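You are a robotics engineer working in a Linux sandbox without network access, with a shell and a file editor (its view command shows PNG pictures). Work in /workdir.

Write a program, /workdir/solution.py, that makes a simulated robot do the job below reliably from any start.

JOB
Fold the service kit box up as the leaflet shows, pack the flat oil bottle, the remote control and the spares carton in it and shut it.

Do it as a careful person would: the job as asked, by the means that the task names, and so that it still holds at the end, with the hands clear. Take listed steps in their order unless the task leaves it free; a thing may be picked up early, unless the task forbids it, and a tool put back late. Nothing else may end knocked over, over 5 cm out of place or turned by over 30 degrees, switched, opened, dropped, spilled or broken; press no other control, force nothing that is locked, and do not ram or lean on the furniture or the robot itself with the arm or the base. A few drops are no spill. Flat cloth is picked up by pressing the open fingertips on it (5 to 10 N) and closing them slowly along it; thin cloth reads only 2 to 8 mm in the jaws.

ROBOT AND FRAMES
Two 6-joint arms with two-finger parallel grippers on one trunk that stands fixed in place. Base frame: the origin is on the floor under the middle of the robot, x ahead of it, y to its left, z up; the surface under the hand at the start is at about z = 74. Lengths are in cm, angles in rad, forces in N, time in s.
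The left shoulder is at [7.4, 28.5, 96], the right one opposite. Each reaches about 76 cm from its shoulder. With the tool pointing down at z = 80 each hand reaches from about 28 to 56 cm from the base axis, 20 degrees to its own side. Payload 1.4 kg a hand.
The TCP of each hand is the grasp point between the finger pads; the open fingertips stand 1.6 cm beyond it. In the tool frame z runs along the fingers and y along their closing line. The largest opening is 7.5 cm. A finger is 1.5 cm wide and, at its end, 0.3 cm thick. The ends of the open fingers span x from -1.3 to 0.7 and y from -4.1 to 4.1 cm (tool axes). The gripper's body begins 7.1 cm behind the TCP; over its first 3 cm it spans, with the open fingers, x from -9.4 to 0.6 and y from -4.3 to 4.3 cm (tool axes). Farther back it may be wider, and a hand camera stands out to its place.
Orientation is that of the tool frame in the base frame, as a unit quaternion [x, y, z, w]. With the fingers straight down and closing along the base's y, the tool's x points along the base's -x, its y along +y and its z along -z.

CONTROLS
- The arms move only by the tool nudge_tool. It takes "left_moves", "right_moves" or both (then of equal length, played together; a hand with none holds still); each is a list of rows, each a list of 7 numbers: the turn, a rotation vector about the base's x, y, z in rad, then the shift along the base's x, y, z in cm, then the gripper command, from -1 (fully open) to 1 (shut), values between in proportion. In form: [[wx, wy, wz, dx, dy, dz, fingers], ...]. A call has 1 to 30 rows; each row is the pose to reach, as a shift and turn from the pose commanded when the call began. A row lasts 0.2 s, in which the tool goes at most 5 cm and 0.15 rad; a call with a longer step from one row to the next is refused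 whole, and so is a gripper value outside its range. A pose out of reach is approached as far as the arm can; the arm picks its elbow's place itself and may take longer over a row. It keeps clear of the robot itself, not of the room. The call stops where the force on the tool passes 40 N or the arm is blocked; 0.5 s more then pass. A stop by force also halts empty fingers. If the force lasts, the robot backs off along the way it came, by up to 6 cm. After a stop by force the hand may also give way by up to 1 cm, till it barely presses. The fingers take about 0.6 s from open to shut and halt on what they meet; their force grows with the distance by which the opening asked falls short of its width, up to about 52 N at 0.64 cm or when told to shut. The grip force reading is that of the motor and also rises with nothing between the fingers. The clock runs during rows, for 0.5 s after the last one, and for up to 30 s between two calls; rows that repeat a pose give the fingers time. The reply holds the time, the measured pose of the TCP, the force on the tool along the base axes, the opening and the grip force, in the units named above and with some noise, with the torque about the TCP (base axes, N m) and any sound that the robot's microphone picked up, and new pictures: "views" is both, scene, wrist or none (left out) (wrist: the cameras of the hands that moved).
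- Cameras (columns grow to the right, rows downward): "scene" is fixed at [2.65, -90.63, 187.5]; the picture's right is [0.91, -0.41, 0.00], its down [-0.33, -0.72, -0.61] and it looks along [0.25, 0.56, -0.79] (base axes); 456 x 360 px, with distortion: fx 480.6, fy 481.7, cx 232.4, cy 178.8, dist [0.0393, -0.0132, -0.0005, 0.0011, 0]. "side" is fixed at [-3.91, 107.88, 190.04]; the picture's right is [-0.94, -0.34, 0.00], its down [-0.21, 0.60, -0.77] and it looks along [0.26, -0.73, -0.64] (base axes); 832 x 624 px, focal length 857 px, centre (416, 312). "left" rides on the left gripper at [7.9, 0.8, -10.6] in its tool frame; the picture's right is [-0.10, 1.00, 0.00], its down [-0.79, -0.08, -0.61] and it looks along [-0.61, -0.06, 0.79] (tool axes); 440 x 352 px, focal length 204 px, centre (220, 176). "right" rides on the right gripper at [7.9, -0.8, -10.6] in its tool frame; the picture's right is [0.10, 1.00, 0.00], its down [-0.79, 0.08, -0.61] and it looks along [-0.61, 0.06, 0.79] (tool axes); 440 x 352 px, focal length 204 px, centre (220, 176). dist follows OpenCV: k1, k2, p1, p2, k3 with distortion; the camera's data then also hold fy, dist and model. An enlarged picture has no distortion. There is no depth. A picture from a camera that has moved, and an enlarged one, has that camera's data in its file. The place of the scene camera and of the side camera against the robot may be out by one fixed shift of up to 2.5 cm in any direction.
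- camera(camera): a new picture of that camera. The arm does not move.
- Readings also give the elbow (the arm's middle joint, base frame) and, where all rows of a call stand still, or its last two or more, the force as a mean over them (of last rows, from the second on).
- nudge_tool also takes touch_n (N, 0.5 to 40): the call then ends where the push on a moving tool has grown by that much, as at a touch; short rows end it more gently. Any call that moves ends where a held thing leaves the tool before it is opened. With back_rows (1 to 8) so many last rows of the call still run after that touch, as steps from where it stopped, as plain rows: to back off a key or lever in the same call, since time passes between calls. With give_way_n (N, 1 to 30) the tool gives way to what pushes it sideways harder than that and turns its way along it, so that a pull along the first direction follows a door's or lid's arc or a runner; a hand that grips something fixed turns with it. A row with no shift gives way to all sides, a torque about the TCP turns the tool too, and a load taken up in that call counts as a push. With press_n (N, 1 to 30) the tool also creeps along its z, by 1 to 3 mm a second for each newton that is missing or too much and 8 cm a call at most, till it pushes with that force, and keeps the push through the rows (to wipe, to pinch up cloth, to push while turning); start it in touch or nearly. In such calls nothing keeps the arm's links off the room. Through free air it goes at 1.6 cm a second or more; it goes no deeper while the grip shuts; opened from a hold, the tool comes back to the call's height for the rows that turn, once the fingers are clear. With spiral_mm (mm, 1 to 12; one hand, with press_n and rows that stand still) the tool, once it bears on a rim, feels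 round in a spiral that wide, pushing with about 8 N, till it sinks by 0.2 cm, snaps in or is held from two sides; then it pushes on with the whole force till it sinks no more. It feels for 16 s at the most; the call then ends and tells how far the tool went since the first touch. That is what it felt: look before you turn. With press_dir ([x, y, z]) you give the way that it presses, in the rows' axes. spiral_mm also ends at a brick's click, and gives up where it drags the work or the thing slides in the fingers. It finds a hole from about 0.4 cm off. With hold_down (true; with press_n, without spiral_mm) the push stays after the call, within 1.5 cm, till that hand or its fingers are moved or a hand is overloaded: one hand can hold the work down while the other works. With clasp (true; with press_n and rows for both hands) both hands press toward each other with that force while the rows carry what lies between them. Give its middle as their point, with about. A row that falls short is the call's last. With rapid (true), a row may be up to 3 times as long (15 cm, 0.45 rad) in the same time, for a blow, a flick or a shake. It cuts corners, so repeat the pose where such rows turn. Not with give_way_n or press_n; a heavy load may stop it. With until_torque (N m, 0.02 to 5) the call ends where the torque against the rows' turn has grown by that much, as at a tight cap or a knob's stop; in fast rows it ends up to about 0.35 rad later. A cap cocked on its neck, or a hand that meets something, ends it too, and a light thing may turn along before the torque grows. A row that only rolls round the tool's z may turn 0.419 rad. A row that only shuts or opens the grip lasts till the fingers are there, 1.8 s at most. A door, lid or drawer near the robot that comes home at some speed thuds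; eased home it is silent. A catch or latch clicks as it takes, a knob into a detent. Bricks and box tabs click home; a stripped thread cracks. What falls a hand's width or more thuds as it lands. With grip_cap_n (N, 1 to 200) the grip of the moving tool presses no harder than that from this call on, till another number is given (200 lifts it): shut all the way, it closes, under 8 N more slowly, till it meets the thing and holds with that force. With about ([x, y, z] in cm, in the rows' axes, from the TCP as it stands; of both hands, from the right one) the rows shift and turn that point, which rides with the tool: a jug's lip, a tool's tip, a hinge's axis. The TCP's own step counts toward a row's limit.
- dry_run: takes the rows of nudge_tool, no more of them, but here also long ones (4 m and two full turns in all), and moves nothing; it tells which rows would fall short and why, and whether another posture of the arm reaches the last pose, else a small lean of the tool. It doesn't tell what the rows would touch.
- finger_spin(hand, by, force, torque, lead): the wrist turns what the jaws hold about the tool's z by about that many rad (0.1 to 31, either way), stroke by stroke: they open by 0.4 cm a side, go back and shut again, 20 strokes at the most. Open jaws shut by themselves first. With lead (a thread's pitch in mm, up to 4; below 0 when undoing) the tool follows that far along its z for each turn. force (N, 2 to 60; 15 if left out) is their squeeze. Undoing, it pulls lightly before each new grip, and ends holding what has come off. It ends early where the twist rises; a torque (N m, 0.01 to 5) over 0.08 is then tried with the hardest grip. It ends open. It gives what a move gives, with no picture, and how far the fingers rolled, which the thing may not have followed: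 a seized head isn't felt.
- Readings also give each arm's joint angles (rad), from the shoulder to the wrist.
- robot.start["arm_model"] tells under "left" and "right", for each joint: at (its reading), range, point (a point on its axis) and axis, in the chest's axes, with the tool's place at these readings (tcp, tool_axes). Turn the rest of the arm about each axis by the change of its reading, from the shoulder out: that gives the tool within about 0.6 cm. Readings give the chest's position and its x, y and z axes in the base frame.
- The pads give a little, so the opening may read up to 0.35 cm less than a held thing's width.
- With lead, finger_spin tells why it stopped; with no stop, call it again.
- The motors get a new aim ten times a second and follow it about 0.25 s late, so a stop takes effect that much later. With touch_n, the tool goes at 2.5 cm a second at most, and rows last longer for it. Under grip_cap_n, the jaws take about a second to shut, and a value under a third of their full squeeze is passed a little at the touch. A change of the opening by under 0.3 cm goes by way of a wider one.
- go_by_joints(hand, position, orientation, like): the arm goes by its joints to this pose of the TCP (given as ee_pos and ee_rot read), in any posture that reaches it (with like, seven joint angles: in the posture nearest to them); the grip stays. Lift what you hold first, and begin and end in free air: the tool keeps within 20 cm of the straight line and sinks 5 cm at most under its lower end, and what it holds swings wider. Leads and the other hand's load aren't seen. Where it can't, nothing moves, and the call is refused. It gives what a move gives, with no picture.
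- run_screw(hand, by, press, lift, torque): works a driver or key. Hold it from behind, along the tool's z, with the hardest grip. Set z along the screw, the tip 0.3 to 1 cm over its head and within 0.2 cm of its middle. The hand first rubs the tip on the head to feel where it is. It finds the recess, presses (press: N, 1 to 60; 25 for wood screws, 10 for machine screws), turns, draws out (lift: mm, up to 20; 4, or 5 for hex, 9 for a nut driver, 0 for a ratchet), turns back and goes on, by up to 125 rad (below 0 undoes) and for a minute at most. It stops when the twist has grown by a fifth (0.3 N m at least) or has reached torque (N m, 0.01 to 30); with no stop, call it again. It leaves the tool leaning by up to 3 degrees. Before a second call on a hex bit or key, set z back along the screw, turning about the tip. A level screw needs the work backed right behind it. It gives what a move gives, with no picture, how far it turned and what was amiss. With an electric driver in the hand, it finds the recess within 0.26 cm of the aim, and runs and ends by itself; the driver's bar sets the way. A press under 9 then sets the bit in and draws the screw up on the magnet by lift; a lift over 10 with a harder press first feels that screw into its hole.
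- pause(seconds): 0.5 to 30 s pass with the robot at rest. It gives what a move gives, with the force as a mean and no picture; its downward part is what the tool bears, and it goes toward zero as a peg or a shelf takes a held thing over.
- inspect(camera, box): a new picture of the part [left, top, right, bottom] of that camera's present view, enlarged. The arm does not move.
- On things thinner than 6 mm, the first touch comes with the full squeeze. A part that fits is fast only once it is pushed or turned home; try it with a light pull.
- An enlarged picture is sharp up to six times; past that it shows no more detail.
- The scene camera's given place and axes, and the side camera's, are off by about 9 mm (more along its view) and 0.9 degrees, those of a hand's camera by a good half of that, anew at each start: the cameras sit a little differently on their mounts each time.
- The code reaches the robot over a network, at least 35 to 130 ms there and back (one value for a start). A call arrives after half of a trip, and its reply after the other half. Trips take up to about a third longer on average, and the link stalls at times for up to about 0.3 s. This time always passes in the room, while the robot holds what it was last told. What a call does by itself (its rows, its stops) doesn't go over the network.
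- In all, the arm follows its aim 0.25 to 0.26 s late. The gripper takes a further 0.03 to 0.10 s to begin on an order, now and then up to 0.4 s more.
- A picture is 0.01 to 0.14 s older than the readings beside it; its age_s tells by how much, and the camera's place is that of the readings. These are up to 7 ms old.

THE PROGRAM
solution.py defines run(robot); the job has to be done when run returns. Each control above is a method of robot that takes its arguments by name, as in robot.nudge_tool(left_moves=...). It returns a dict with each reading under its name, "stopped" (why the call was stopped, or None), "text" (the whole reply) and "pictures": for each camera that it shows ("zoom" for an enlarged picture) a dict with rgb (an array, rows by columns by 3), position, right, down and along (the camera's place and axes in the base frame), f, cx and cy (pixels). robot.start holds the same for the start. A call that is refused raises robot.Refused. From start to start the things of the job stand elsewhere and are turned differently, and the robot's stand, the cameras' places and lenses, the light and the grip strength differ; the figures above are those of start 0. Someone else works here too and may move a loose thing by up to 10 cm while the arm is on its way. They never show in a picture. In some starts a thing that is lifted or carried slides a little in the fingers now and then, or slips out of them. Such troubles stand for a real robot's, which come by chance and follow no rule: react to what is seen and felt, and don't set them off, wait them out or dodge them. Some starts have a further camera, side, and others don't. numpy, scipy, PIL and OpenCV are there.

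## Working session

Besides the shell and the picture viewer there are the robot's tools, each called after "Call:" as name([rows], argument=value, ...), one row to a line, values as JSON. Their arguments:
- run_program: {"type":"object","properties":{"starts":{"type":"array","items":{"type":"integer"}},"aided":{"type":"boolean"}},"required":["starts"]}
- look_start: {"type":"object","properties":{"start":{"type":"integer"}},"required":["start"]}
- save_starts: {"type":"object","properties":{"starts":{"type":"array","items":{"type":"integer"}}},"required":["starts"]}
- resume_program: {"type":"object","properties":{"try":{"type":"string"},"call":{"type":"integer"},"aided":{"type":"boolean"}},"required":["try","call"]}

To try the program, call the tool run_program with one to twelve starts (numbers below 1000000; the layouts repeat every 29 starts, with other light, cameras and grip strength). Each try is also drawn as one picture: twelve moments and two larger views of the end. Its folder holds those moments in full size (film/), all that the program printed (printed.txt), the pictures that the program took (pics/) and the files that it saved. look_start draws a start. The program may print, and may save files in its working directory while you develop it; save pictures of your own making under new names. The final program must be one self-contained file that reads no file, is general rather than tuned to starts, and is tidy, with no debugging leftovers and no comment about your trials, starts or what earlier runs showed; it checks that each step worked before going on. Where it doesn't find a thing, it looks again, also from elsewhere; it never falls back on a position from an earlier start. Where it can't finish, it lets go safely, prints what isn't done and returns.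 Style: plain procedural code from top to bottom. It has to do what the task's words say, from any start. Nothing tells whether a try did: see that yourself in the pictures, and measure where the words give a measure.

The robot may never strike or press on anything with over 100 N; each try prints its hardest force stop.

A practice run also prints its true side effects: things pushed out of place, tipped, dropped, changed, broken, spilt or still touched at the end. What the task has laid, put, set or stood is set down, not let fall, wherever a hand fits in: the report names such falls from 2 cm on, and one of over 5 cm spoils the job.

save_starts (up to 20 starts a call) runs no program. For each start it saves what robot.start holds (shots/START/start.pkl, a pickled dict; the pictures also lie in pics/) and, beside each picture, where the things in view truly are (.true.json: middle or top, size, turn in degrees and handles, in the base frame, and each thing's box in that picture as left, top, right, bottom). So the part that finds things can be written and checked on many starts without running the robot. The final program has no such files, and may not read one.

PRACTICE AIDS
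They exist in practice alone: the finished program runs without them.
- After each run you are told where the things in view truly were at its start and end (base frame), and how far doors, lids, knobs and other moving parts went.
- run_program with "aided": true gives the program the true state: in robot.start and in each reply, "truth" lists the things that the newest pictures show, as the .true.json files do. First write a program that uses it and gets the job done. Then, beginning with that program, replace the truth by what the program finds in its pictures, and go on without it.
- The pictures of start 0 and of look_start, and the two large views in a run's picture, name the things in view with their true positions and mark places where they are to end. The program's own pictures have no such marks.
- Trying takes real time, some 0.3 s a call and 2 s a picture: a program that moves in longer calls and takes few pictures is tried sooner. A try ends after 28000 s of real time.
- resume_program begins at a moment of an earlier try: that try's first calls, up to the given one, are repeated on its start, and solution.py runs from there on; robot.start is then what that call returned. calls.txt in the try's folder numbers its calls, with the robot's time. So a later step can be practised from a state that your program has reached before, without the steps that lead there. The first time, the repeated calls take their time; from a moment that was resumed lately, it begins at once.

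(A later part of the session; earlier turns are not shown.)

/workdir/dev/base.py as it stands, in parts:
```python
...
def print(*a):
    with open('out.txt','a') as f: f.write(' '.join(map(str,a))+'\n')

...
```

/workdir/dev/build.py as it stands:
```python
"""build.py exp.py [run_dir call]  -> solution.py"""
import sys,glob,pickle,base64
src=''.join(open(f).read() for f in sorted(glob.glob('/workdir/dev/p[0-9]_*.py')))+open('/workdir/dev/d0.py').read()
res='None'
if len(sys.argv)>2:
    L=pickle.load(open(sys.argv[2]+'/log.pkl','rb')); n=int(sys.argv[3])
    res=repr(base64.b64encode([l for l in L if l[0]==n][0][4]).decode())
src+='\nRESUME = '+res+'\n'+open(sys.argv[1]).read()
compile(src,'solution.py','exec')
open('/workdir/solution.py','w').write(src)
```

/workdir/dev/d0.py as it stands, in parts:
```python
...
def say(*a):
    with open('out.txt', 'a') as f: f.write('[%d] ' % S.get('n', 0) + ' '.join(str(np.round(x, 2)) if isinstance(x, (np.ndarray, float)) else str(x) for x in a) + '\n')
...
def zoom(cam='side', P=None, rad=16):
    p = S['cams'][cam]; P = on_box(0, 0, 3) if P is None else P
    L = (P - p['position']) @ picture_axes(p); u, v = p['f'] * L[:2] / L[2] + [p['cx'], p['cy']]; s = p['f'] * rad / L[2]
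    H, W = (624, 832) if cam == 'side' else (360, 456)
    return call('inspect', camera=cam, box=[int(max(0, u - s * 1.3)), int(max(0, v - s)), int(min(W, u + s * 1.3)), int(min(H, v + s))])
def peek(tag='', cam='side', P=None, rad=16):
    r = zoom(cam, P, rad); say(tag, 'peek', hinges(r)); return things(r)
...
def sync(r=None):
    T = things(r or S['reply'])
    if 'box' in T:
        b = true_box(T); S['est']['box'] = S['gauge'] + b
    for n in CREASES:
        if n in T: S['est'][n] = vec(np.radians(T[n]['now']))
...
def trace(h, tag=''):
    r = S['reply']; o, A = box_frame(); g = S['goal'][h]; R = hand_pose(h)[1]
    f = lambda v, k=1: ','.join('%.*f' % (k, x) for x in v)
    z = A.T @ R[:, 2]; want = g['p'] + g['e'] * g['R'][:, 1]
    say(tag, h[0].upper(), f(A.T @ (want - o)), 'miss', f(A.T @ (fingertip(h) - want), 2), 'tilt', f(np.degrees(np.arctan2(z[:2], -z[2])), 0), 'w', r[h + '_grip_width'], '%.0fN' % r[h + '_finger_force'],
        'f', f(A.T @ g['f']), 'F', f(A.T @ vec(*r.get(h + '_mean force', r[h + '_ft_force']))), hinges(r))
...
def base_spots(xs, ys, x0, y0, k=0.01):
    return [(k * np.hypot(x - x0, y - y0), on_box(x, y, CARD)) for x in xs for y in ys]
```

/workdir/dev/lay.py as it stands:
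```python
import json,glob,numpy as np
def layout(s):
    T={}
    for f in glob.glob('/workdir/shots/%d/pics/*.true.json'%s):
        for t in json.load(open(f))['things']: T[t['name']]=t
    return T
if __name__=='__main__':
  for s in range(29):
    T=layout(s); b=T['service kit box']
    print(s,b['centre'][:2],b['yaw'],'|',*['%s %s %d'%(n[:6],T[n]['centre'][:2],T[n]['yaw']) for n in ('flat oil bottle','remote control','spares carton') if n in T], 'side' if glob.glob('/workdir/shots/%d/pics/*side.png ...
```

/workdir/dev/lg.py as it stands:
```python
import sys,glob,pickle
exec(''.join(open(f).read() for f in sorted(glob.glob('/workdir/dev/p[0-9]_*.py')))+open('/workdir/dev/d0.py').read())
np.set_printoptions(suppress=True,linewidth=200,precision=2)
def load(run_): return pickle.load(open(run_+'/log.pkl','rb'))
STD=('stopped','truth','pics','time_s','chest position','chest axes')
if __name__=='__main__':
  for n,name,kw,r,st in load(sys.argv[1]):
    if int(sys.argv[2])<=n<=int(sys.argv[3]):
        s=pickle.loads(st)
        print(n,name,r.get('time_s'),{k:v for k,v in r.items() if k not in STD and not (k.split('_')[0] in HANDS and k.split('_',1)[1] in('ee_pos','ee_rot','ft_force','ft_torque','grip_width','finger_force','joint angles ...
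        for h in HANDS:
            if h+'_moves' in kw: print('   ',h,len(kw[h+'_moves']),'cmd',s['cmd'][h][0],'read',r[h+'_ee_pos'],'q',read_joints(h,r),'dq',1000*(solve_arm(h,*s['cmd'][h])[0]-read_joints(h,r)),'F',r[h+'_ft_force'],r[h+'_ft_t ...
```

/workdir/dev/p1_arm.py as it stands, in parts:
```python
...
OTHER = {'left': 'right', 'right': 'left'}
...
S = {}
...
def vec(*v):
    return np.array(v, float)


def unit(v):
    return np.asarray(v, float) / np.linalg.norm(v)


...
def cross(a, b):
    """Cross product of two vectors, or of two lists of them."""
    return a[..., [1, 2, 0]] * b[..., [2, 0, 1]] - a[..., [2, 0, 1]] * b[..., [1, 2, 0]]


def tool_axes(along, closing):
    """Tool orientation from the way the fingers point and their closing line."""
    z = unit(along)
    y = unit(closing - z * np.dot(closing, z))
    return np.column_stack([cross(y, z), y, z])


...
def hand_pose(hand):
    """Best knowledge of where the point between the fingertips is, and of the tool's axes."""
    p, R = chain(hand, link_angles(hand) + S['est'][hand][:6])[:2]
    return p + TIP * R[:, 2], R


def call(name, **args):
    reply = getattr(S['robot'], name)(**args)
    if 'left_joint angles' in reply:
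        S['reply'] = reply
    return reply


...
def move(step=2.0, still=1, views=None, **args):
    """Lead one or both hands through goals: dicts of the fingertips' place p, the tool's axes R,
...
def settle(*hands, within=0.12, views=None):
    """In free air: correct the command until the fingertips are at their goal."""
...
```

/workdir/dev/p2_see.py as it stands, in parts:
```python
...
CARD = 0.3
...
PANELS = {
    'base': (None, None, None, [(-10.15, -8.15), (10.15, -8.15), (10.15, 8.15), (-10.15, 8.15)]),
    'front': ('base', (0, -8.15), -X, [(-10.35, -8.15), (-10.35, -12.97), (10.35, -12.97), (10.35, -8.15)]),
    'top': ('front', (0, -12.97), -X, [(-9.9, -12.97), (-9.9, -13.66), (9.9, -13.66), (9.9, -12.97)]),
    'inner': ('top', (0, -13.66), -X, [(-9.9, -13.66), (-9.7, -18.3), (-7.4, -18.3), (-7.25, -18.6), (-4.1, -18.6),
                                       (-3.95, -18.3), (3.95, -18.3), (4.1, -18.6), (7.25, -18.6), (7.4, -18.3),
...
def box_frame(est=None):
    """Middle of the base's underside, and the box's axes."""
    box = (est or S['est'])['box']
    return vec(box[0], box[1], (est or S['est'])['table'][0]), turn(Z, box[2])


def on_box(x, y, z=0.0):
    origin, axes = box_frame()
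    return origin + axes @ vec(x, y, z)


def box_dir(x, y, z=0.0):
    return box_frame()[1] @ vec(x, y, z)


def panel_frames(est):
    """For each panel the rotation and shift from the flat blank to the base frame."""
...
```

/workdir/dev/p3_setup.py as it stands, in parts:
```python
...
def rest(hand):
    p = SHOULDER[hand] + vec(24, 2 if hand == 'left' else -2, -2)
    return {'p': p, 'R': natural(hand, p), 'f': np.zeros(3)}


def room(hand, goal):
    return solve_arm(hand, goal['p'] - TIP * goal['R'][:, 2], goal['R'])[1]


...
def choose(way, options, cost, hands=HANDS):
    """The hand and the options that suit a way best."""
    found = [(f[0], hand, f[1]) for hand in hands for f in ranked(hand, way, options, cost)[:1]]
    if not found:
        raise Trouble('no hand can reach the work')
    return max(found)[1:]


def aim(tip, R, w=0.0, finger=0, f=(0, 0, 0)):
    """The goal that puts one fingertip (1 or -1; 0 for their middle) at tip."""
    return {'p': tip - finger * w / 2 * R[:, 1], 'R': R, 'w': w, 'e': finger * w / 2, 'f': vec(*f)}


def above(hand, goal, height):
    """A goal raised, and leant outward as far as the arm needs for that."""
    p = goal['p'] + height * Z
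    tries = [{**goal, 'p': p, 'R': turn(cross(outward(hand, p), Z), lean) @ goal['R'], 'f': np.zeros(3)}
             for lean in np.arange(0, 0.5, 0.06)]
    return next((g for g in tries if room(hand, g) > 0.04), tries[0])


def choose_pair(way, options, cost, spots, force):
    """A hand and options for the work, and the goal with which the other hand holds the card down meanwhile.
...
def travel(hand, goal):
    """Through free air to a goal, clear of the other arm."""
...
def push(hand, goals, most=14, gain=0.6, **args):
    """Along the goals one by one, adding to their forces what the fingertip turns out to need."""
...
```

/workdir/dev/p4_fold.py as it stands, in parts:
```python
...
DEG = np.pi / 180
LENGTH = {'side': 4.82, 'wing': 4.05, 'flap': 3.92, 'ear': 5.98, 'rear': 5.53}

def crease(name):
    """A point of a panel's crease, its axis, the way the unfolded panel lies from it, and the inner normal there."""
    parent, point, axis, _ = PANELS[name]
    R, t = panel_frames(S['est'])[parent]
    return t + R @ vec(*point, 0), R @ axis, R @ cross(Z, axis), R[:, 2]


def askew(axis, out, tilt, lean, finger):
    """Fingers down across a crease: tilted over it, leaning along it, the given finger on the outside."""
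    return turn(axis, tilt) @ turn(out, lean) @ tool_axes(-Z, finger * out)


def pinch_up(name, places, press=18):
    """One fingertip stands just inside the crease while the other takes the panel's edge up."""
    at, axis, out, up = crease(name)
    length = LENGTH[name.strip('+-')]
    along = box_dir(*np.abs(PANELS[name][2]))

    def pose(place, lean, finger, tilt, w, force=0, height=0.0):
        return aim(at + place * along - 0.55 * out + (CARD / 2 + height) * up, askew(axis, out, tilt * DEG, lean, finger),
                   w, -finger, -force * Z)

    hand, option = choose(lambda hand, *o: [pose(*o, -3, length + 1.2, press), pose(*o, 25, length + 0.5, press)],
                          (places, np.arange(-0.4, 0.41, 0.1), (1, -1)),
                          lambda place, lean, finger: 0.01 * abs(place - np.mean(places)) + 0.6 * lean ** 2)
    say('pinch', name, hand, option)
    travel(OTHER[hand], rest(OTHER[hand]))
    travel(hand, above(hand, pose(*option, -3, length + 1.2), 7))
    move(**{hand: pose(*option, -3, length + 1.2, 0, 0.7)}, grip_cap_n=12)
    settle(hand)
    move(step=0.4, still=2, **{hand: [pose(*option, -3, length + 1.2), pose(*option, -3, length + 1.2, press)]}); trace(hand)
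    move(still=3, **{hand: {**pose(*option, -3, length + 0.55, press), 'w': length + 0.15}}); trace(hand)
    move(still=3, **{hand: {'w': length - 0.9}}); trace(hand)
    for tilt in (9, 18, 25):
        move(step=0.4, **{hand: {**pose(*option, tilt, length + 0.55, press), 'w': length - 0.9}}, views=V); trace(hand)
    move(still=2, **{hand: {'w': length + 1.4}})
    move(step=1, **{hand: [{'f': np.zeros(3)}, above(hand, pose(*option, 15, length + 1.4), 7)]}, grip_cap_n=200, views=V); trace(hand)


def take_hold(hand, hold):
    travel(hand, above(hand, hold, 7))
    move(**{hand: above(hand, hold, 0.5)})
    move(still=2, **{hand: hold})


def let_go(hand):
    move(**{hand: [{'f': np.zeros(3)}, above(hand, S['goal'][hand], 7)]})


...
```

Call:
resume_program(try="026_start7", call=88, aided=true)

```text
start 7: the program ran to its end; ended at 365 s after 72 calls; force stops 0; side effects: none; picture: runs/029_start7/film.png
truly, at the start (base frame, cm): service kit box middle [41.3, -7.9, 74.1], turned -10.0 degrees; flat oil bottle middle [42.3, -39.9, 75.0], turned 101.0 degrees; service kit box inside top [41.3, -7.7, 74.3], turned -10.0 degrees; remote control middle [30.0, -34.9, 74.8], turned -107.0 degrees; spares carton middle [30.3, 27.5, 75.0], turned -177.0 degrees; service kit box left back ear middle [30.9, 4.7, 74.1], turned to 0.0 degrees (shut 90.0, open 0.0); service kit box inner wall middle [38.4, -23.6, 74.1], turned to -0.0 degrees (shut 90.0, open 0.0); service kit box wall top middle [38.9, -21.0, 74.1], turned to -0.0 degrees (shut 90.0, open 0.0); service kit box front wall middle [39.4, -18.3, 74.1], turned to -0.0 degrees (shut 90.0, open 0.0); service kit box left side middle [28.9, -5.6, 74.1], turned to 0.0 degrees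 (shut 90.0, open 0.0); service kit box left front ear middle [27.0, -16.2, 74.1], turned to -0.0 degrees (shut 90.0, open 0.0); service kit box left lid wing middle [33.7, 14.8, 74.1], turned to 0.0 degrees (shut 90.0, open 0.0); service kit box back wall middle [43.2, 2.5, 74.1], turned to -0.0 degrees (shut 90.0, open 0.0); service kit box right front ear middle [51.7, -20.7, 74.1], turned to -0.0 degrees (shut 90.0, open 0.0); service kit box lid middle [45.0, 12.4, 74.1], turned to 0.0 degrees (shut 90.0, open 0.0); service kit box right side middle [53.7, -10.1, 74.1], turned to 0.0 degrees (shut 90.0, open 0.0)
truly, at the end (base frame, cm): service kit box middle [41.1, -7.8, 74.1], turned -10.0 degrees; flat oil bottle middle [42.3, -39.9, 75.0], turned 101.0 degrees; service kit box inside top [41.2, -7.6, 74.3], turned -10.0 degrees; remote control middle [30.0, -34.9, 74.8], turned -107.0 degrees; spares carton middle [30.3, 27.5, 75.0], turned -177.0 degrees; service kit box left back ear middle [34.7, 1.9, 77.0], turned to 76.3 degrees (shut 90.0, open 0.0); service kit box right front ear middle [47.7, -16.6, 77.2], turned to 94.9 degrees (shut 90.0, open 0.0); service kit box right side middle [51.8, -9.6, 76.5], turned to 75.1 degrees (shut 90.0, open 0.0); service kit box front wall middle [39.3, -18.2, 74.2], turned to 0.3 degrees (shut 90.0, open 0.0); service kit box back wall middle [42.9, 2.6, 74.2], turned to 0.1 degrees (shut 90.0, open 0.0); service kit box right back ear middle [50.6, -1.0, 77.2], turned to 80.9 degrees (shut 90.0, open 0.0); service kit box left front ear middle [32.0, -14.7, 77.1], turned to 78.1 degrees (shut 90.0, open 0.0); service kit box left side middle [30.7, -6.0, 76.5], turned to 78.8 degrees (shut 90.0, open 0.0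); service kit box wall top middle [38.9, -20.9, 74.2], turned to 0.2 degrees (shut 90.0, open 0.0); service kit box left lid wing middle [33.3, 14.8, 74.2], turned to 0.1 degrees (shut 90.0, open 0.0); service kit box lid middle [44.7, 12.5, 74.2], turned to -0.1 degrees (shut 90.0, open 0.0)
truly, parts that move: service kit box left back ear turns from 90 (shut) to 0 (open) degrees: 0 at the start, -14 to 132.6 on the way, 76.3 at the end; service kit box inner wall turns from 90 (shut) to 0 (open) degrees: -0 at the start, -0 to -0 on the way, -0 at the end; service kit box wall top turns from 90 (shut) to 0 (open) degrees: -0 at the start, -0 to 0.2 on the way, 0.2 at the end; service kit box front wall turns from 90 (shut) to 0 (open) degrees: -0 at the start, -0 to 0.4 on the way, 0.3 at the end; service kit box left side turns from 90 (shut) to 0 (open) degrees: 0 at the start, 0 to 93.6 on the way, 78.8 at the end; service kit box left front ear turns from 90 (shut) to 0 (open) degrees: -0 at the start, -14.1 to 136.3 on the way, 78.1 at the end; service kit box left lid wing turns from 90 (shut) to 0 (open) degrees: 0 at the start, 0 to 0.1 on the way, 0.1 at the end; service kit box back wall turns from 90 (shut) to 0 (open) degrees: -0 at the start, -0 to 0.2 on the way, 0.1 at the end
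```

```bash
cd /workdir; ls runs | tail -2; cat runs/029*/out.txt
```

```text
028_start7
029_start7
[88] ear ear+ right (0, np.float64(-0.40000000000000036)) hold [-3.   2.   0.3] [ 0.17 -0.18 -0.97]
[97]  R 9.9,-11.9,2.4 miss -0.62,-0.06,-0.20 tilt -1,-1 w 0.0 45N f -1.4,0.5,0.3 F 2.4,-0.7,-0.3 side+=93 ear+=17 side-=88 ear-=-14 rear-=-14 box [41.2, -8.0, 74.1] -11.0 t0
[98]  R 8.6,-11.5,2.6 miss -0.40,-0.03,-0.06 tilt -0,-0 w 0.0 45N f -0.7,1.0,0.5 F 3.2,0.3,-1.3 side+=92 ear+=34 side-=88 ear-=-14 rear-=-14
[99]  R 7.6,-10.6,2.8 miss 0.20,-0.50,-0.14 tilt 1,-1 w 0.0 46N f -0.0,1.3,0.6 F 4.4,-1.2,-1.4 side+=92 ear+=43 side-=88 ear-=-14 rear-=-14
[100]  R 6.8,-9.5,3.0 miss 0.68,-1.34,-0.18 tilt 1,-2 w 0.0 46N f 0.2,2.0,0.8 F 3.9,-3.9,-1.5 side+=92 ear+=56 side-=88 ear-=-14 rear-=-14
[101]  R 6.5,-8.1,3.1 miss 0.19,0.21,0.46 tilt 1,0 w 0.0 46N f -0.1,3.4,1.3 F -0.2,-4.3,1.0 side+=92 ear+=123 side-=88 ear-=-14 rear-=-14
[102]  R 6.6,-6.8,3.0 miss 0.26,0.76,0.77 tilt 1,1 w 0.0 45N f 0.3,3.1,0.2 F -0.9,-1.9,2.5 side+=92 ear+=147 side-=88 ear-=-14 rear-=-14
[103]  R 7.2,-5.5,2.9 miss 0.12,0.21,0.72 tilt 1,0 w 0.0 45N f 0.7,2.1,-1.5 F -2.7,-3.4,4.0 side+=94 ear+=162 side-=88 ear-=-14 rear-=-14
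[104]  R 7.2,-5.5,2.9 miss 0.22,0.21,0.82 tilt 2,0 w 0.0 45N f 0.7,1.9,-2.9 F -0.9,-2.5,3.6 side+=95 ear+=163 side-=88 ear-=-14 rear-=-14
[106]  R 7.3,-10.3,8.9 miss -0.39,-0.34,0.02 tilt -0,-1 w 0.0 45N f 0.0,0.0,0.0 F 0.7,0.3,-1.3 side+=80 ear+=95 side-=88 ear-=-14 rear-=-14
[107] ear ear- right (0, np.float64(1.5999999999999992)) hold [3.  2.  0.3] [ 0.01 -0.34 -0.94]
[114]  R -10.6,-12.0,2.3 miss 0.39,0.09,0.01 tilt 1,0 w 0.0 46N f 1.5,0.2,0.1 F -2.3,0.3,0.4 side+=80 ear+=95 side-=90 ear-=16 rear-=-14
[115]  R -9.1,-11.8,2.3 miss -0.05,0.05,0.08 tilt 0,0 w 0.0 46N f 1.0,0.7,0.0 F -2.3,-0.1,-0.5 side+=80 ear+=95 side-=94 ear-=24 rear-=-14
[116]  R -7.7,-11.1,2.4 miss -0.87,-0.34,0.06 tilt -1,-0 w 0.0 46N f 0.8,1.2,-0.4 F -3.1,-0.8,0.9 side+=80 ear+=95 side-=94 ear-=32 rear-=-14
[117]  R -6.7,-9.9,2.5 miss -1.81,-1.30,0.01 tilt -3,-2 w 0.0 45N f 0.8,1.7,-1.1 F -2.8,-4.9,1.9 side+=80 ear+=95 side-=93 ear-=34 rear-=-14
[118]  R -6.1,-8.5,2.5 miss -1.11,-0.67,-0.10 tilt -2,-1 w 0.0 46N f 1.3,3.1,-2.4 F -1.8,-4.8,1.3 side+=80 ear+=95 side-=92 ear-=82 rear-=-14
[119]  R -6.2,-6.9,2.5 miss 0.51,0.81,0.03 tilt 1,2 w 0.0 45N f 1.5,3.5,-2.7 F -1.4,-1.1,0.1 side+=80 ear+=95 side-=91 ear-=120 rear-=-14
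[120]  R -6.8,-5.5,2.4 miss 0.61,0.68,0.09 tilt 1,2 w 0.0 45N f 0.8,2.3,-2.1 F -1.1,-1.0,-1.1 side+=80 ear+=95 side-=90 ear-=136 rear-=-14
[121]  R -6.8,-5.5,2.4 miss 0.55,0.75,0.14 tilt 1,2 w 0.0 45N f 0.5,1.7,-1.8 F 0.2,-1.1,-0.7 side+=80 ear+=95 side-=87 ear-=136 rear-=-14
[123]  R -6.9,-10.3,8.4 miss -0.45,-0.24,0.13 tilt -0,-0 w 0.0 45N f 0.0,0.0,0.0 F -0.7,-1.6,-1.1 side+=80 ear+=95 side-=83 ear-=78 rear-=-14
[124] ear rear+ left (0.3, np.float64(-1.6)) hold [-6.  -4.   0.3] [ 0.2   0.14 -0.97]
[132]  L 9.9,11.9,2.4 miss -0.18,-0.15,-0.59 tilt 16,-7 w 0.0 42N f -1.4,-0.5,0.3 F 3.5,1.3,0.1 side+=92 ear+=95 rear+=17 side-=63 ear-=78 box [41.1, -7.8, 74.1] -10.0 t0
[133]  L 8.6,11.5,2.6 miss -0.12,-0.27,-0.68 tilt 16,-7 w 0.0 41N f -1.6,-0.5,1.3 F 3.9,0.3,-1.0 side+=92 ear+=95 rear+=38 side-=63 ear-=78
[134]  L 7.5,10.6,2.8 miss 0.04,-0.02,-0.13 tilt 16,-7 w 0.0 42N f -1.8,-0.1,2.7 F 2.1,0.5,-1.6 side+=90 ear+=95 rear+=53 side-=63 ear-=78
[135]  L 6.8,9.5,3.0 miss 0.37,0.08,0.16 tilt 17,-7 w 0.0 41N f -1.6,-0.1,3.0 F 2.9,-0.2,-1.7 side+=86 ear+=95 rear+=74 side-=63 ear-=78
[136]  L 6.5,8.1,3.0 miss 0.43,-0.07,0.39 tilt 17,-8 w 0.0 41N f -1.3,-0.2,2.9 F -0.1,1.4,-0.4 side+=82 ear+=95 rear+=105 side-=63 ear-=78
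[137]  L 6.6,6.8,3.0 miss 0.38,-0.19,0.57 tilt 17,-8 w 0.0 41N f -1.0,-0.2,2.4 F -2.1,2.1,0.5 side+=78 ear+=95 rear+=125 side-=63 ear-=78 rear-=-9
[138]  L 7.1,5.5,2.9 miss 0.31,-0.10,0.31 tilt 17,-7 w 0.0 41N f -0.5,0.0,1.7 F -2.2,1.5,1.3 side+=76 ear+=95 rear+=140 side-=63 ear-=78 rear-=-9
[139]  L 7.1,5.5,2.9 miss 0.37,-0.13,0.34 tilt 17,-7 w 0.0 41N f -0.7,0.0,1.4 F -0.7,0.6,0.4 side+=76 ear+=95 rear+=140 side-=63 ear-=78 rear-=-9
[141]  L 7.2,10.3,8.9 miss 0.29,0.10,-0.52 tilt 16,-7 w 0.0 41N f 0.0,0.0,0.0 F 0.1,0.2,-0.1 side+=75 ear+=95 rear+=81 side-=63 ear-=78 rear-=-9
[142] ear rear- left (0, np.float64(-1.6)) hold [ 3.  -2.   0.3] [-0.07  0.24 -0.97]
[149]  L -11.2,12.0,2.1 miss 0.55,-0.17,-0.02 tilt 1,-1 w 0.0 41N f 1.4,-0.2,0.5 F -2.0,0.5,0.2 side+=75 ear+=95 rear+=81 side-=87 ear-=78 rear-=16
[150]  L -9.7,11.8,2.6 miss 0.46,-0.18,-0.19 tilt 1,-1 w 0.0 41N f 0.8,-0.5,0.9 F -3.3,0.5,-0.1 side+=75 ear+=95 rear+=81 side-=89 ear-=78 rear-=28
[151]  L -8.4,11.1,3.0 miss -0.19,0.12,-0.31 tilt -0,-0 w 0.0 41N f 0.1,-0.7,1.7 F -2.3,1.8,-0.6 side+=75 ear+=95 rear+=81 side-=91 ear-=78 rear-=37
[152]  L -7.5,9.9,3.4 miss -0.11,-0.08,-0.11 tilt -0,-0 w 0.0 41N f -0.3,-0.9,2.3 F -1.5,2.1,-0.8 side+=75 ear+=95 rear+=81 side-=89 ear-=78 rear-=65
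[153]  L -7.0,8.5,3.5 miss -0.35,0.17,-0.10 tilt -0,-0 w 0.0 41N f -0.8,-0.8,2.5 F -1.6,2.0,-0.8 side+=75 ear+=95 rear+=81 side-=87 ear-=78 rear-=87
[154]  L -7.0,6.9,3.5 miss -0.41,0.01,0.03 tilt -0,-0 w 0.0 41N f -1.1,-0.7,2.4 F -1.7,2.0,0.8 side+=75 ear+=95 rear+=81 side-=86 ear-=78 rear-=115
[155]  L -7.6,5.5,3.3 miss -0.14,0.02,0.06 tilt -0,-0 w 0.0 41N f -1.2,-0.4,2.0 F -0.5,1.9,0.0 side+=75 ear+=95 rear+=81 side-=79 ear-=78 rear-=132
[156]  L -7.6,5.5,3.3 miss -0.07,-0.03,-0.03 tilt -0,-0 w 0.0 41N f -1.0,-0.5,1.8 F -0.9,1.7,-0.4 side+=75 ear+=95 rear+=81 side-=79 ear-=78 rear-=132
[158]  L -7.7,10.3,9.3 miss 0.30,0.17,-0.43 tilt 1,-0 w 0.0 41N f 0.0,0.0,0.0 F -0.0,-0.6,-0.2 side+=75 ear+=95 rear+=81 side-=79 ear-=78 rear-=76
[160] side+=75 ear+=95 rear+=81 side-=79 ear-=78 rear-=76
```

```bash
cd /workdir; ls runs/029_start7/film; python3 - <<'E'
import cv2
i=cv2.imread('/workdir/runs/029_start7/film.png'); print(i.shape)
E
```

```text
00_123s.png
01_138s.png
02_145s.png
03_165s.png
04_184s.png
05_214s.png
06_226s.png
07_255s.png
08_285s.png
09_318s.png
10_336s.png
11_365s.png
(1000, 1280, 3)
```

View /workdir/runs/029_start7/film.png

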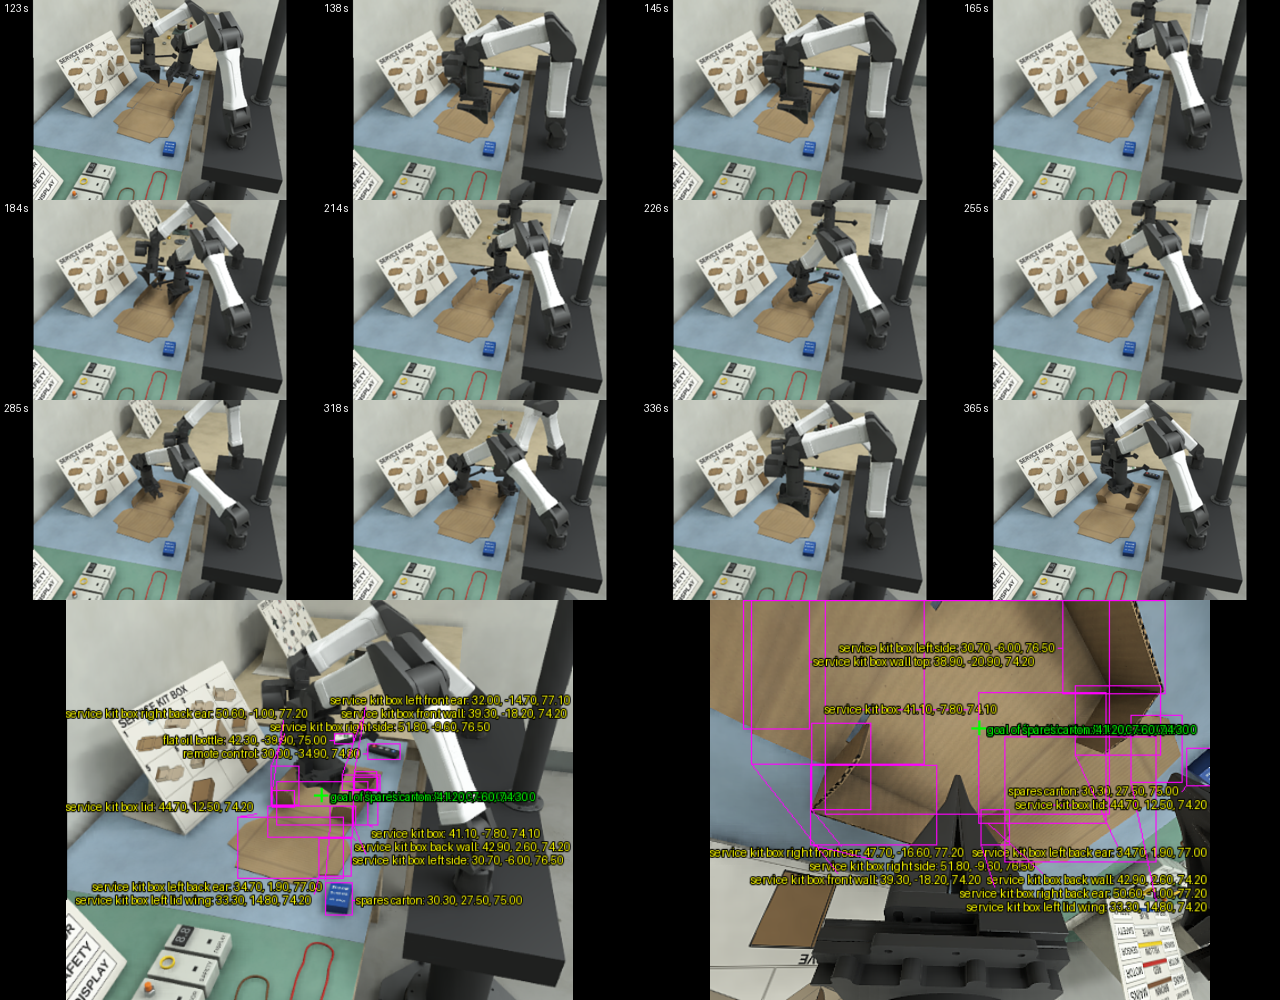

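```bash
cd /workdir; cat > dev/e21.py <<'E'
def main(robot):
    sync(call('camera',camera='side'))
    travel('right', rest('right'))
    cam = S['cams']['side']; p = vec(38, 22, 92); v = unit(p - cam['position'])
    down = unit(-Z + v * v[2]); side = cross(down, v)
    for k, (y, w) in enumerate(((v, 0), (side, 0), (side, 7.5))):
        R = max((tool_axes(down, s * y) for s in (1, -1)), key=lambda R: room('left', dict(p=p, R=R)))
        say('room', room('left', dict(p=p, R=R)))
        travel('left', aim(p, R, w)); move(left={}, still=3)
        zoom('side', p - 7 * down, 10.5); say(hand_pose('left'))
    travel('left', rest('left'))
E
python3 dev/build.py dev/e21.py runs/029_start7 159;  python3 dev/mock.py 7 runs/029_start7 159 | head -20
```

```text
[161] room 0.62
[164] (array([37.99703118, 22.00260922, 91.99789334]), array([[-0.64318712,  0.46194505,  0.61066939],
       [ 0.76570902,  0.38786808,  0.51307704],
       [ 0.00015423,  0.7975996 , -0.60318724]]))
[164] room 0.66
[167] (array([37.99684906, 22.00223426, 91.99719793]), array([[-0.46194446, -0.64318824,  0.61066866],
       [-0.38788328,  0.76570809,  0.51306694],
       [-0.79759255,  0.00014027, -0.60319657]]))
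[167] room 0.66
[170] (array([37.99684906, 22.00223426, 91.99719793]), array([[-0.46194446, -0.64318824,  0.61066866],
       [-0.38788328,  0.76570809,  0.51306694],
       [-0.79759255,  0.00014027, -0.60319657]]))
 cpu 0.4 sim 22 calls 8
```

```bash
cd /workdir; python3 - <<'E'
s=open('dev/p4_fold.py').read()
s=s.replace("'rear': 5.53}","'rear': 5.53, 'inner': 4.64}")
a=s.index("def pinch_up"); b=s.index("def take_hold")
s=s[:a]+'''def pinch_up(name, places, press=19):
    """One fingertip stands just inside the crease while the other takes the panel's edge up."""
    at, axis, out, up = crease(name)
    span = LENGTH[name.strip('+-')] + 0.45
    along = box_dir(*np.abs(PANELS[name][2]))

    def pose(place, lean, finger, tilt, w, force=0):
        return aim(at + place * along - 0.45 * out + CARD / 2 * up, askew(axis, out, tilt * DEG, lean, finger),
                   w, -finger, -force * Z)

    hand, option = choose(lambda hand, *o: [pose(*o, -4, span + 0.7, press), pose(*o, 27, span, press)],
                          (places, np.arange(-0.4, 0.41, 0.1), (1, -1)),
                          lambda place, lean, finger: 0.01 * abs(place - np.mean(places)) + 0.9 * lean ** 2)
    say('pinch', name, hand, option)
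    travel(OTHER[hand], rest(OTHER[hand]))
    start = pose(*option, -4, span + 0.7)
    travel(hand, above(hand, start, 7))
    move(**{hand: above(hand, start, 0.7)}, grip_cap_n=15)
    settle(hand)
    move(step=0.4, still=2, **{hand: [start, {'f': -press * Z, 'e': 0.6 * start['e']}]}); trace(hand)
    move(still=4, **{hand: {**pose(*option, -4, span, press), 'w': span - 1.4, 'e': 0.6 * start['e']}}); trace(hand)
    move(**{hand: {**pose(*option, 27, span, press), 'w': span - 1.4}}, views=V); trace(hand)
    move(still=2, **{hand: {'w': span + 0.9}})
    move(step=1.5, **{hand: [{'f': np.zeros(3)}, above(hand, pose(*option, 15, span + 0.9), 7)]}, grip_cap_n=200, views=V); trace(hand)


'''+s[b:]
s+='''

def roll_front():
    """One finger raises the front wall and takes the inner wall over the ears; then both squeeze it home."""
    axis, out = box_dir(-1, 0), box_dir(0, -1)
    bent = [S['est'][name][0] / DEG for name in ('front', 'top', 'inner')]

    def pose(place, lean, finger, angles, back, lap, tilt, w, f, off=0.0):
        est = {**S['est'], **{n: vec(a * DEG) for n, a in zip(('front', 'top', 'inner'), angles)}}
        R, t = panel_frames(est)['inner']
        tip = t + R @ vec(place, back - 18.3, -CARD / 2) - lap * Z + off * out
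        return aim(tip, askew(axis, out, tilt * DEG, lean, finger), w, -finger, box_dir(0, *f))

    def way(hand, *o):
        lap = np.clip(pose(*o, bent, 0, 0, 0, 0, (0, 0))['p'][2] - S['est']['table'][0] - 0.1, 0, 1.5)
        more = lambda a, b: (a, bent[1] + b, bent[2] + b)
        return [pose(*o, bent, 0, lap, -25, 0, (0, 0), 1.2),
                pose(*o, more(5, 1), 0, lap, -25, 0, (2.5, 0.5), 0.3), pose(*o, more(15, 5), 0, lap, -25, 0, (3.5, 1.5), 0.3),
                pose(*o, more(30, 6), 0, 1.3, -25, 0, (3.5, 1), 0.3), pose(*o, more(48, 6), 0, 1.5, -22, 2, (3.3, 0.5), 0.3),
                pose(*o, more(68, 6), 1.5, 0, -20, 5.5, (3.5, 0)), pose(*o, (88, 12, 15), 1.5, 0, -15, 5.5, (5, -1)),
                pose(*o, (90, 35, 20), 1.4, 0, -15, 5.5, (6, -4)), pose(*o, (90, 55, 25), 1.3, 0, -15, 5.5, (4, -6.5)),
                pose(*o, (90, 75, 30), 1.3, 0, -15, 5.2, (3, -8)), pose(*o, (90, 85, 45), 1.3, 0, -8, 4, (4, -7)),
                pose(*o, (90, 90, 65), 1.5, 0, -3, 2.3, (5, -5)), pose(*o, (90, 90, 90), 1.8, 0, 0, 1, (5, -3))]

    hand, option, hold = choose_pair(lambda *o: way(*o)[::3], ((-1.5, 0, 1.5), np.arange(-0.45, 0.46, 0.15), (1, -1)),
                                     lambda place, lean, finger: 0.01 * abs(place) + 0.5 * lean ** 2,
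                                     base_spots((-3, 0, 3), (1, 3, 5), 0, 0), 22)
    say('roll', hand, option, 'hold', box_frame()[1].T @ (hold['p'] - on_box(0, 0)), hold['R'][:, 2])
    goals = way(hand, *option)
    travel(hand, rest(hand))
    take_hold(OTHER[hand], hold); trace(OTHER[hand])
    travel(hand, above(hand, goals[0], 7))
    move(**{hand: above(hand, goals[0], 0.5)}); settle(hand)
    move(**{hand: goals[0]}, views=V); trace(hand)
    push(hand, goals[1:], views=V)
    move(still=4, **{hand: {'w': 0}}, views=V); trace(hand)
    peek()
    move(still=2, **{hand: [{'w': 3, 'f': np.zeros(3)}]}, views=V); trace(hand)
    move(**{hand: above(hand, S['goal'][hand], 8)}, views=V); trace(hand)
    let_go(OTHER[hand])
'''
open('dev/p4_fold.py','w').write(s)
E
cat >> dev/e21.py <<'E'
    pinch_up('inner', (-2, 0, 2)); sync()
    roll_front()
    travel('left', rest('left')); peek()
E
python3 dev/build.py dev/e21.py runs/029_start7 159;  python3 dev/mock.py 7 runs/029_start7 159 | tail -12
```

```text
[167] (array([37.99684906, 22.00223426, 91.99719793]), array([[-0.46194446, -0.64318824,  0.61066866],
       [-0.38788328,  0.76570809,  0.51306694],
       [-0.79759255,  0.00014027, -0.60319657]]))
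[167] room 0.66
[170] (array([37.99684906, 22.00223426, 91.99719793]), array([[-0.46194446, -0.64318824,  0.61066866],
       [-0.38788328,  0.76570809,  0.51306694],
       [-0.79759255,  0.00014027, -0.60319657]]))
[171] pinch inner right (0, np.float64(-1.1102230246251565e-16), -1)
[179] roll right (0, np.float64(-1.1102230246251565e-16), -1) hold [-0.   5.   0.3] [-0.13 -0.22 -0.97]
[200]  peek 
[205]  peek 
 cpu 1.5 sim 81 calls 40
```

Call:
resume_program(try="029_start7", call=159, aided=true)

```text
start 7: the program ran to its end; ended at 452 s after 52 calls; force stops 0; side effects: none; picture: runs/030_start7/film.png
truly, at the start (base frame, cm): service kit box middle [41.3, -7.9, 74.1], turned -10.0 degrees; flat oil bottle middle [42.3, -39.9, 75.0], turned 101.0 degrees; service kit box inside top [41.3, -7.7, 74.3], turned -10.0 degrees; remote control middle [30.0, -34.9, 74.8], turned -107.0 degrees; spares carton middle [30.3, 27.5, 75.0], turned -177.0 degrees; service kit box left back ear middle [30.9, 4.7, 74.1], turned to 0.0 degrees (shut 90.0, open 0.0); service kit box inner wall middle [38.4, -23.6, 74.1], turned to -0.0 degrees (shut 90.0, open 0.0); service kit box wall top middle [38.9, -21.0, 74.1], turned to -0.0 degrees (shut 90.0, open 0.0); service kit box front wall middle [39.4, -18.3, 74.1], turned to -0.0 degrees (shut 90.0, open 0.0); service kit box left side middle [28.9, -5.6, 74.1], turned to 0.0 degrees (shut 90.0, open 0.0); service kit box left front ear middle [27.0, -16.2, 74.1], turned to -0.0 degrees (shut 90.0, open 0.0); service kit box left lid wing middle [33.7, 14.8, 74.1], turned to 0.0 degrees (shut 90.0, open 0.0); service kit box back wall middle [43.2, 2.5, 74.1], turned to -0.0 degrees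 (shut 90.0, open 0.0); service kit box right front ear middle [51.7, -20.7, 74.1], turned to -0.0 degrees (shut 90.0, open 0.0); service kit box lid middle [45.0, 12.4, 74.1], turned to 0.0 degrees (shut 90.0, open 0.0); service kit box right side middle [53.7, -10.1, 74.1], turned to 0.0 degrees (shut 90.0, open 0.0)
truly, at the end (base frame, cm): service kit box middle [41.6, -8.1, 74.1], turned -10.0 degrees; flat oil bottle middle [42.3, -39.9, 75.0], turned 101.0 degrees; service kit box inside top [41.6, -7.9, 74.3], turned -10.0 degrees; remote control middle [30.0, -34.9, 74.8], turned -107.0 degrees; spares carton middle [30.3, 27.5, 75.0], turned -177.0 degrees; service kit box left front ear middle [32.5, -15.1, 77.1], turned to 78.0 degrees (shut 90.0, open 0.0); service kit box right front ear middle [47.9, -16.8, 77.0], turned to 95.0 degrees (shut 90.0, open 0.0); service kit box front wall middle [39.8, -18.5, 74.2], turned to 0.1 degrees (shut 90.0, open 0.0); service kit box wall top middle [39.3, -21.2, 74.2], turned to 0.6 degrees (shut 90.0, open 0.0); service kit box inner wall middle [38.9, -23.9, 74.3], turned to 3.5 degrees (shut 90.0, open 0.0); service kit box left side middle [31.1, -6.3, 76.5], turned to 78.9 degrees (shut 90.0, open 0.0); service kit box right side middle [52.0, -9.9, 76.5], turned to 79.7 degrees (shut 90.0, open 0.0); service kit box right back ear middle [50.8, -1.2, 77.0], turned to 79.5 degrees (shut 90.0, open 0.0); service kit box left back ear middle [35.1, 1.6, 77.0], turned to 76.2 degrees (shut 90.0, open 0.0); service kit box back wall middle [43.4, 2.3, 74.2], turned to 0.0 degrees (shut 90.0, open 0.0); red lead middle [31.0, 46.7, 74.3]
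truly, parts that move: service kit box left back ear turns from 90 (shut) to 0 (open) degrees: 0 at the start, -13.9 to 132.6 on the way, 76.2 at the end; service kit box inner wall turns from 90 (shut) to 0 (open) degrees: -0 at the start, -0 to 20.4 on the way, 3.5 at the end; service kit box wall top turns from 90 (shut) to 0 (open) degrees: -0 at the start, -0 to 11.3 on the way, 0.6 at the end; service kit box front wall turns from 90 (shut) to 0 (open) degrees: -0 at the start, -0.2 to 0.4 on the way, 0.1 at the end; service kit box left side turns from 90 (shut) to 0 (open) degrees: 0 at the start, 0 to 93.6 on the way, 78.9 at the end; service kit box left front ear turns from 90 (shut) to 0 (open) degrees: -0 at the start, -14 to 136.3 on the way, 78 at the end; service kit box left lid wing turns from 90 (shut) to 0 (open) degrees: 0 at the start, 0 to 0.1 on the way, 0.1 at the end; service kit box back wall turns from 90 (shut) to 0 (open) degrees: -0 at the start, -0 to 0.2 on the way, 0 at the end
```

```bash
cd /workdir; cat runs/030*/out.txt; ls runs/030*/*zoom*
```

```text
[161] room 0.62
[164] (array([38.07524602, 21.99042543, 91.55125107]), array([[-0.64684467,  0.45731764,  0.6102889 ],
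       [ 0.76258541,  0.39568621,  0.51175767],
       [-0.00744709,  0.79642514, -0.60469128]]))
[164] room 0.66
[167] (array([38.16188345, 21.96382572, 91.69953247]), array([[-0.45174934, -0.64555057,  0.61578162],
       [-0.39558536,  0.76360583,  0.51031202],
       [-0.79964665, -0.01306108, -0.60032878]]))
[167] room 0.66
[170] (array([38.16414937, 21.94156205, 91.78738935]), array([[-0.44772505, -0.64612432,  0.61811458],
       [-0.39980806,  0.76297782,  0.50795509],
       [-0.79980985, -0.01970297, -0.59992999]]))
[171] pinch inner right (0, np.float64(-1.1102230246251565e-16), -1)
[178]  R 0.0,-14.4,0.2 miss 0.06,-0.21,-0.07 tilt 0,2 w 5.72 0N f 0.0,0.0,-19.0 F 0.1,2.6,20.9 side+=75 ear+=95 rear+=81 side-=79 ear-=78 rear-=76 box [41.1, -7.8, 74.2] -10.0 t0
[179]  R -0.0,-14.0,0.3 miss -0.11,-0.47,-0.22 tilt -0,2 w 4.96 9N f 0.0,0.0,-19.0 F -1.5,-0.7,19.2 side+=75 ear+=95 rear+=81 side-=79 ear-=78 rear-=76 box [41.1, -8.0, 74.2] -10.0 t0
[180]  R 0.0,-13.2,0.3 miss -0.22,-0.07,-0.12 tilt -1,-27 w 4.86 12N f 0.0,0.0,-19.0 F -1.4,-1.7,18.8 top=11 inner=20 side+=75 ear+=95 rear+=81 side-=79 ear-=78 rear-=76 box [41.1, -8.0, 74.1] -10.0 t0
[182]  R 0.0,-13.2,7.3 miss -0.12,-0.04,0.10 tilt -0,-15 w 5.96 0N f 0.0,0.0,0.0 F 0.8,1.0,-0.3 top=1 inner=4 side+=75 ear+=95 rear+=81 side-=79 ear-=78 rear-=76 box [41.1, -8.0, 74.2] -10.0 t0
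[182] roll right (0, np.float64(-1.1102230246251565e-16), -1) hold [0.  5.  0.3] [-0.13 -0.22 -0.97]
[186]  L 0.0,5.0,0.3 miss -0.10,-0.07,-0.28 tilt -5,-14 w 0.0 41N f 0.0,0.0,-22.0 F 0.0,-0.2,25.1 top=1 side+=84 ear+=95 rear+=79 side-=79 ear-=78 rear-=76 box [41.6, -8.1, 74.1] -10.0 t0
[192]  R 0.0,-19.5,0.1 miss -0.06,0.06,0.08 tilt -0,25 w 0.0 46N f 0.0,0.0,0.0 F -1.2,-0.5,-0.5 top=1 inner=4 side+=84 ear+=95 rear+=79 side-=79 ear-=78 rear-=76
[193]  R 0.0,-18.5,1.2 miss 0.07,0.96,0.60 tilt -0,27 w 0.0 46N f -0.0,2.5,0.5 F 1.0,0.4,-2.1 top=1 inner=4 side+=84 ear+=95 rear+=79 side-=79 ear-=78 rear-=76
[194]  R -0.0,-17.9,3.5 miss 0.41,1.02,0.78 tilt 0,28 w 0.0 45N f -0.0,2.4,0.6 F -0.5,-0.3,-0.8 top=1 inner=4 side+=84 ear+=95 rear+=79 side-=79 ear-=78 rear-=76
[195]  R -0.0,-16.5,4.9 miss 0.26,0.54,0.38 tilt 0,26 w 0.0 46N f -0.3,1.4,-1.3 F -0.4,0.4,-0.9 top=1 inner=4 side+=84 ear+=95 rear+=79 side-=79 ear-=78 rear-=76
[196]  R -0.0,-14.2,6.9 miss -0.04,-0.04,-0.08 tilt -0,22 w 1.96 0N f -0.5,0.6,-2.5 F 0.8,0.1,-1.1 top=1 inner=4 side+=84 ear+=95 rear+=79 side-=79 ear-=78 rear-=76
[197]  R 0.0,-10.6,8.4 miss -0.18,-0.03,-0.18 tilt -0,19 w 5.48 0N f -0.5,0.8,-2.7 F -0.3,0.4,0.2 top=1 inner=4 side+=84 ear+=95 rear+=79 side-=79 ear-=78 rear-=76
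[198]  R -0.0,-7.0,8.6 miss 0.04,0.65,-0.12 tilt -0,16 w 5.48 0N f -0.3,2.1,-3.3 F -1.4,-0.5,-0.3 top=1 inner=4 side+=84 ear+=95 rear+=79 side-=79 ear-=78 rear-=76
[199]  R 0.0,-5.2,7.5 miss -0.08,0.15,-0.69 tilt -0,15 w 5.48 0N f -0.3,1.9,-5.3 F -0.6,-0.6,-0.5 top=1 inner=4 side+=84 ear+=95 rear+=79 side-=79 ear-=78 rear-=76
[200]  R 0.0,-4.3,6.1 miss -0.23,-1.34,-1.33 tilt -0,11 w 5.48 0N f -0.3,-1.0,-5.7 F 0.8,0.4,1.1 top=1 inner=4 side+=84 ear+=95 rear+=79 side-=79 ear-=78 rear-=76
[201]  R 0.0,-4.2,4.4 miss -0.49,-1.43,-1.32 tilt -1,11 w 5.16 0N f -0.4,-1.2,-4.9 F 0.2,-0.6,0.8 top=1 inner=4 side+=84 ear+=95 rear+=79 side-=79 ear-=78 rear-=76
[202]  R 0.0,-4.8,3.0 miss -0.09,0.28,0.04 tilt -0,9 w 3.98 0N f -0.3,0.6,-1.7 F -2.1,-0.8,0.4 top=1 inner=4 side+=84 ear+=95 rear+=79 side-=79 ear-=78 rear-=76
[203]  R -0.0,-6.0,2.2 miss 0.21,1.10,0.73 tilt 1,6 w 2.28 0N f -0.2,1.3,0.4 F -1.9,-1.5,-0.3 top=1 inner=4 side+=84 ear+=95 rear+=79 side-=79 ear-=78 rear-=76
[204]  R 0.0,-7.3,2.1 miss 0.12,0.65,0.52 tilt 1,1 w 0.96 0N f -0.1,0.4,0.8 F -0.7,-1.2,-0.1 top=1 inner=4 side+=84 ear+=95 rear+=79 side-=79 ear-=78 rear-=76
[205]  R 0.0,-7.3,2.1 miss 0.19,0.67,0.50 tilt 1,1 w 0.0 45N f -0.1,0.4,0.8 F -1.6,-1.1,0.2 top=1 inner=4 side+=84 ear+=95 rear+=79 side-=79 ear-=78 rear-=76
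[206]  peek top=1 inner=4 side+=84 ear+=95 rear+=79 side-=79 ear-=78 rear-=76
[207]  R 0.0,-7.3,2.1 miss 0.14,0.47,0.38 tilt 0,1 w 2.96 0N f 0.0,0.0,0.0 F -1.4,-0.9,0.5 top=1 inner=4 side+=84 ear+=95 rear+=79 side-=79 ear-=78 rear-=76
[208]  R 0.0,-7.3,10.1 miss 0.22,0.41,0.31 tilt 0,0 w 2.96 0N f 0.0,0.0,0.0 F -1.6,-1.5,-0.9 top=1 inner=4 side+=84 ear+=95 rear+=79 side-=79 ear-=78 rear-=76
[211]  peek top=1 inner=4 side+=80 ear+=95 rear+=80 side-=79 ear-=78 rear-=76
runs/030_start7/c164_zoom.png
runs/030_start7/c167_zoom.png
runs/030_start7/c170_zoom.png
runs/030_start7/c206_zoom.png
runs/030_start7/c211_zoom.png
```

```bash
cd /workdir; cat > dev/prof.py <<'E'
import sys; sys.path.insert(0,'/workdir/dev')
from lg import *
L=load('runs/030_start7'); ims=[]
for n,name,kw,r,st in L:
    if n in (164,167,170):
        im=cv2.imread('runs/030_start7/c%03d_zoom.png'%n); p=r['pics']['zoom']; d=np.linalg.norm(vec(38,22,96)-p['position']); k=p['f']/d
        im=np.clip((im/255.)**.55*255,0,255).astype('u1'); im=cv2.resize(im,None,fx=25/k,fy=25/k,interpolation=cv2.INTER_AREA); print(im.shape,k)
        o=np.zeros((560,600,3),'u1'); im=im[:560,40:640]; o[:im.shape[0],:im.shape[1]]=im
        for y in range(0,560,25):
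            for x in range(0,600,25): cv2.circle(o,(x,y),1,(0,0,255),-1)
        ims.append(o)
cv2.imwrite('tmp/a.png',np.hstack(ims))
E
python3 dev/prof.py
```

```text
(502, 669, 3) 31.089051200087358
(502, 669, 3) 31.089051200087358
(502, 669, 3) 31.089051200087358
```

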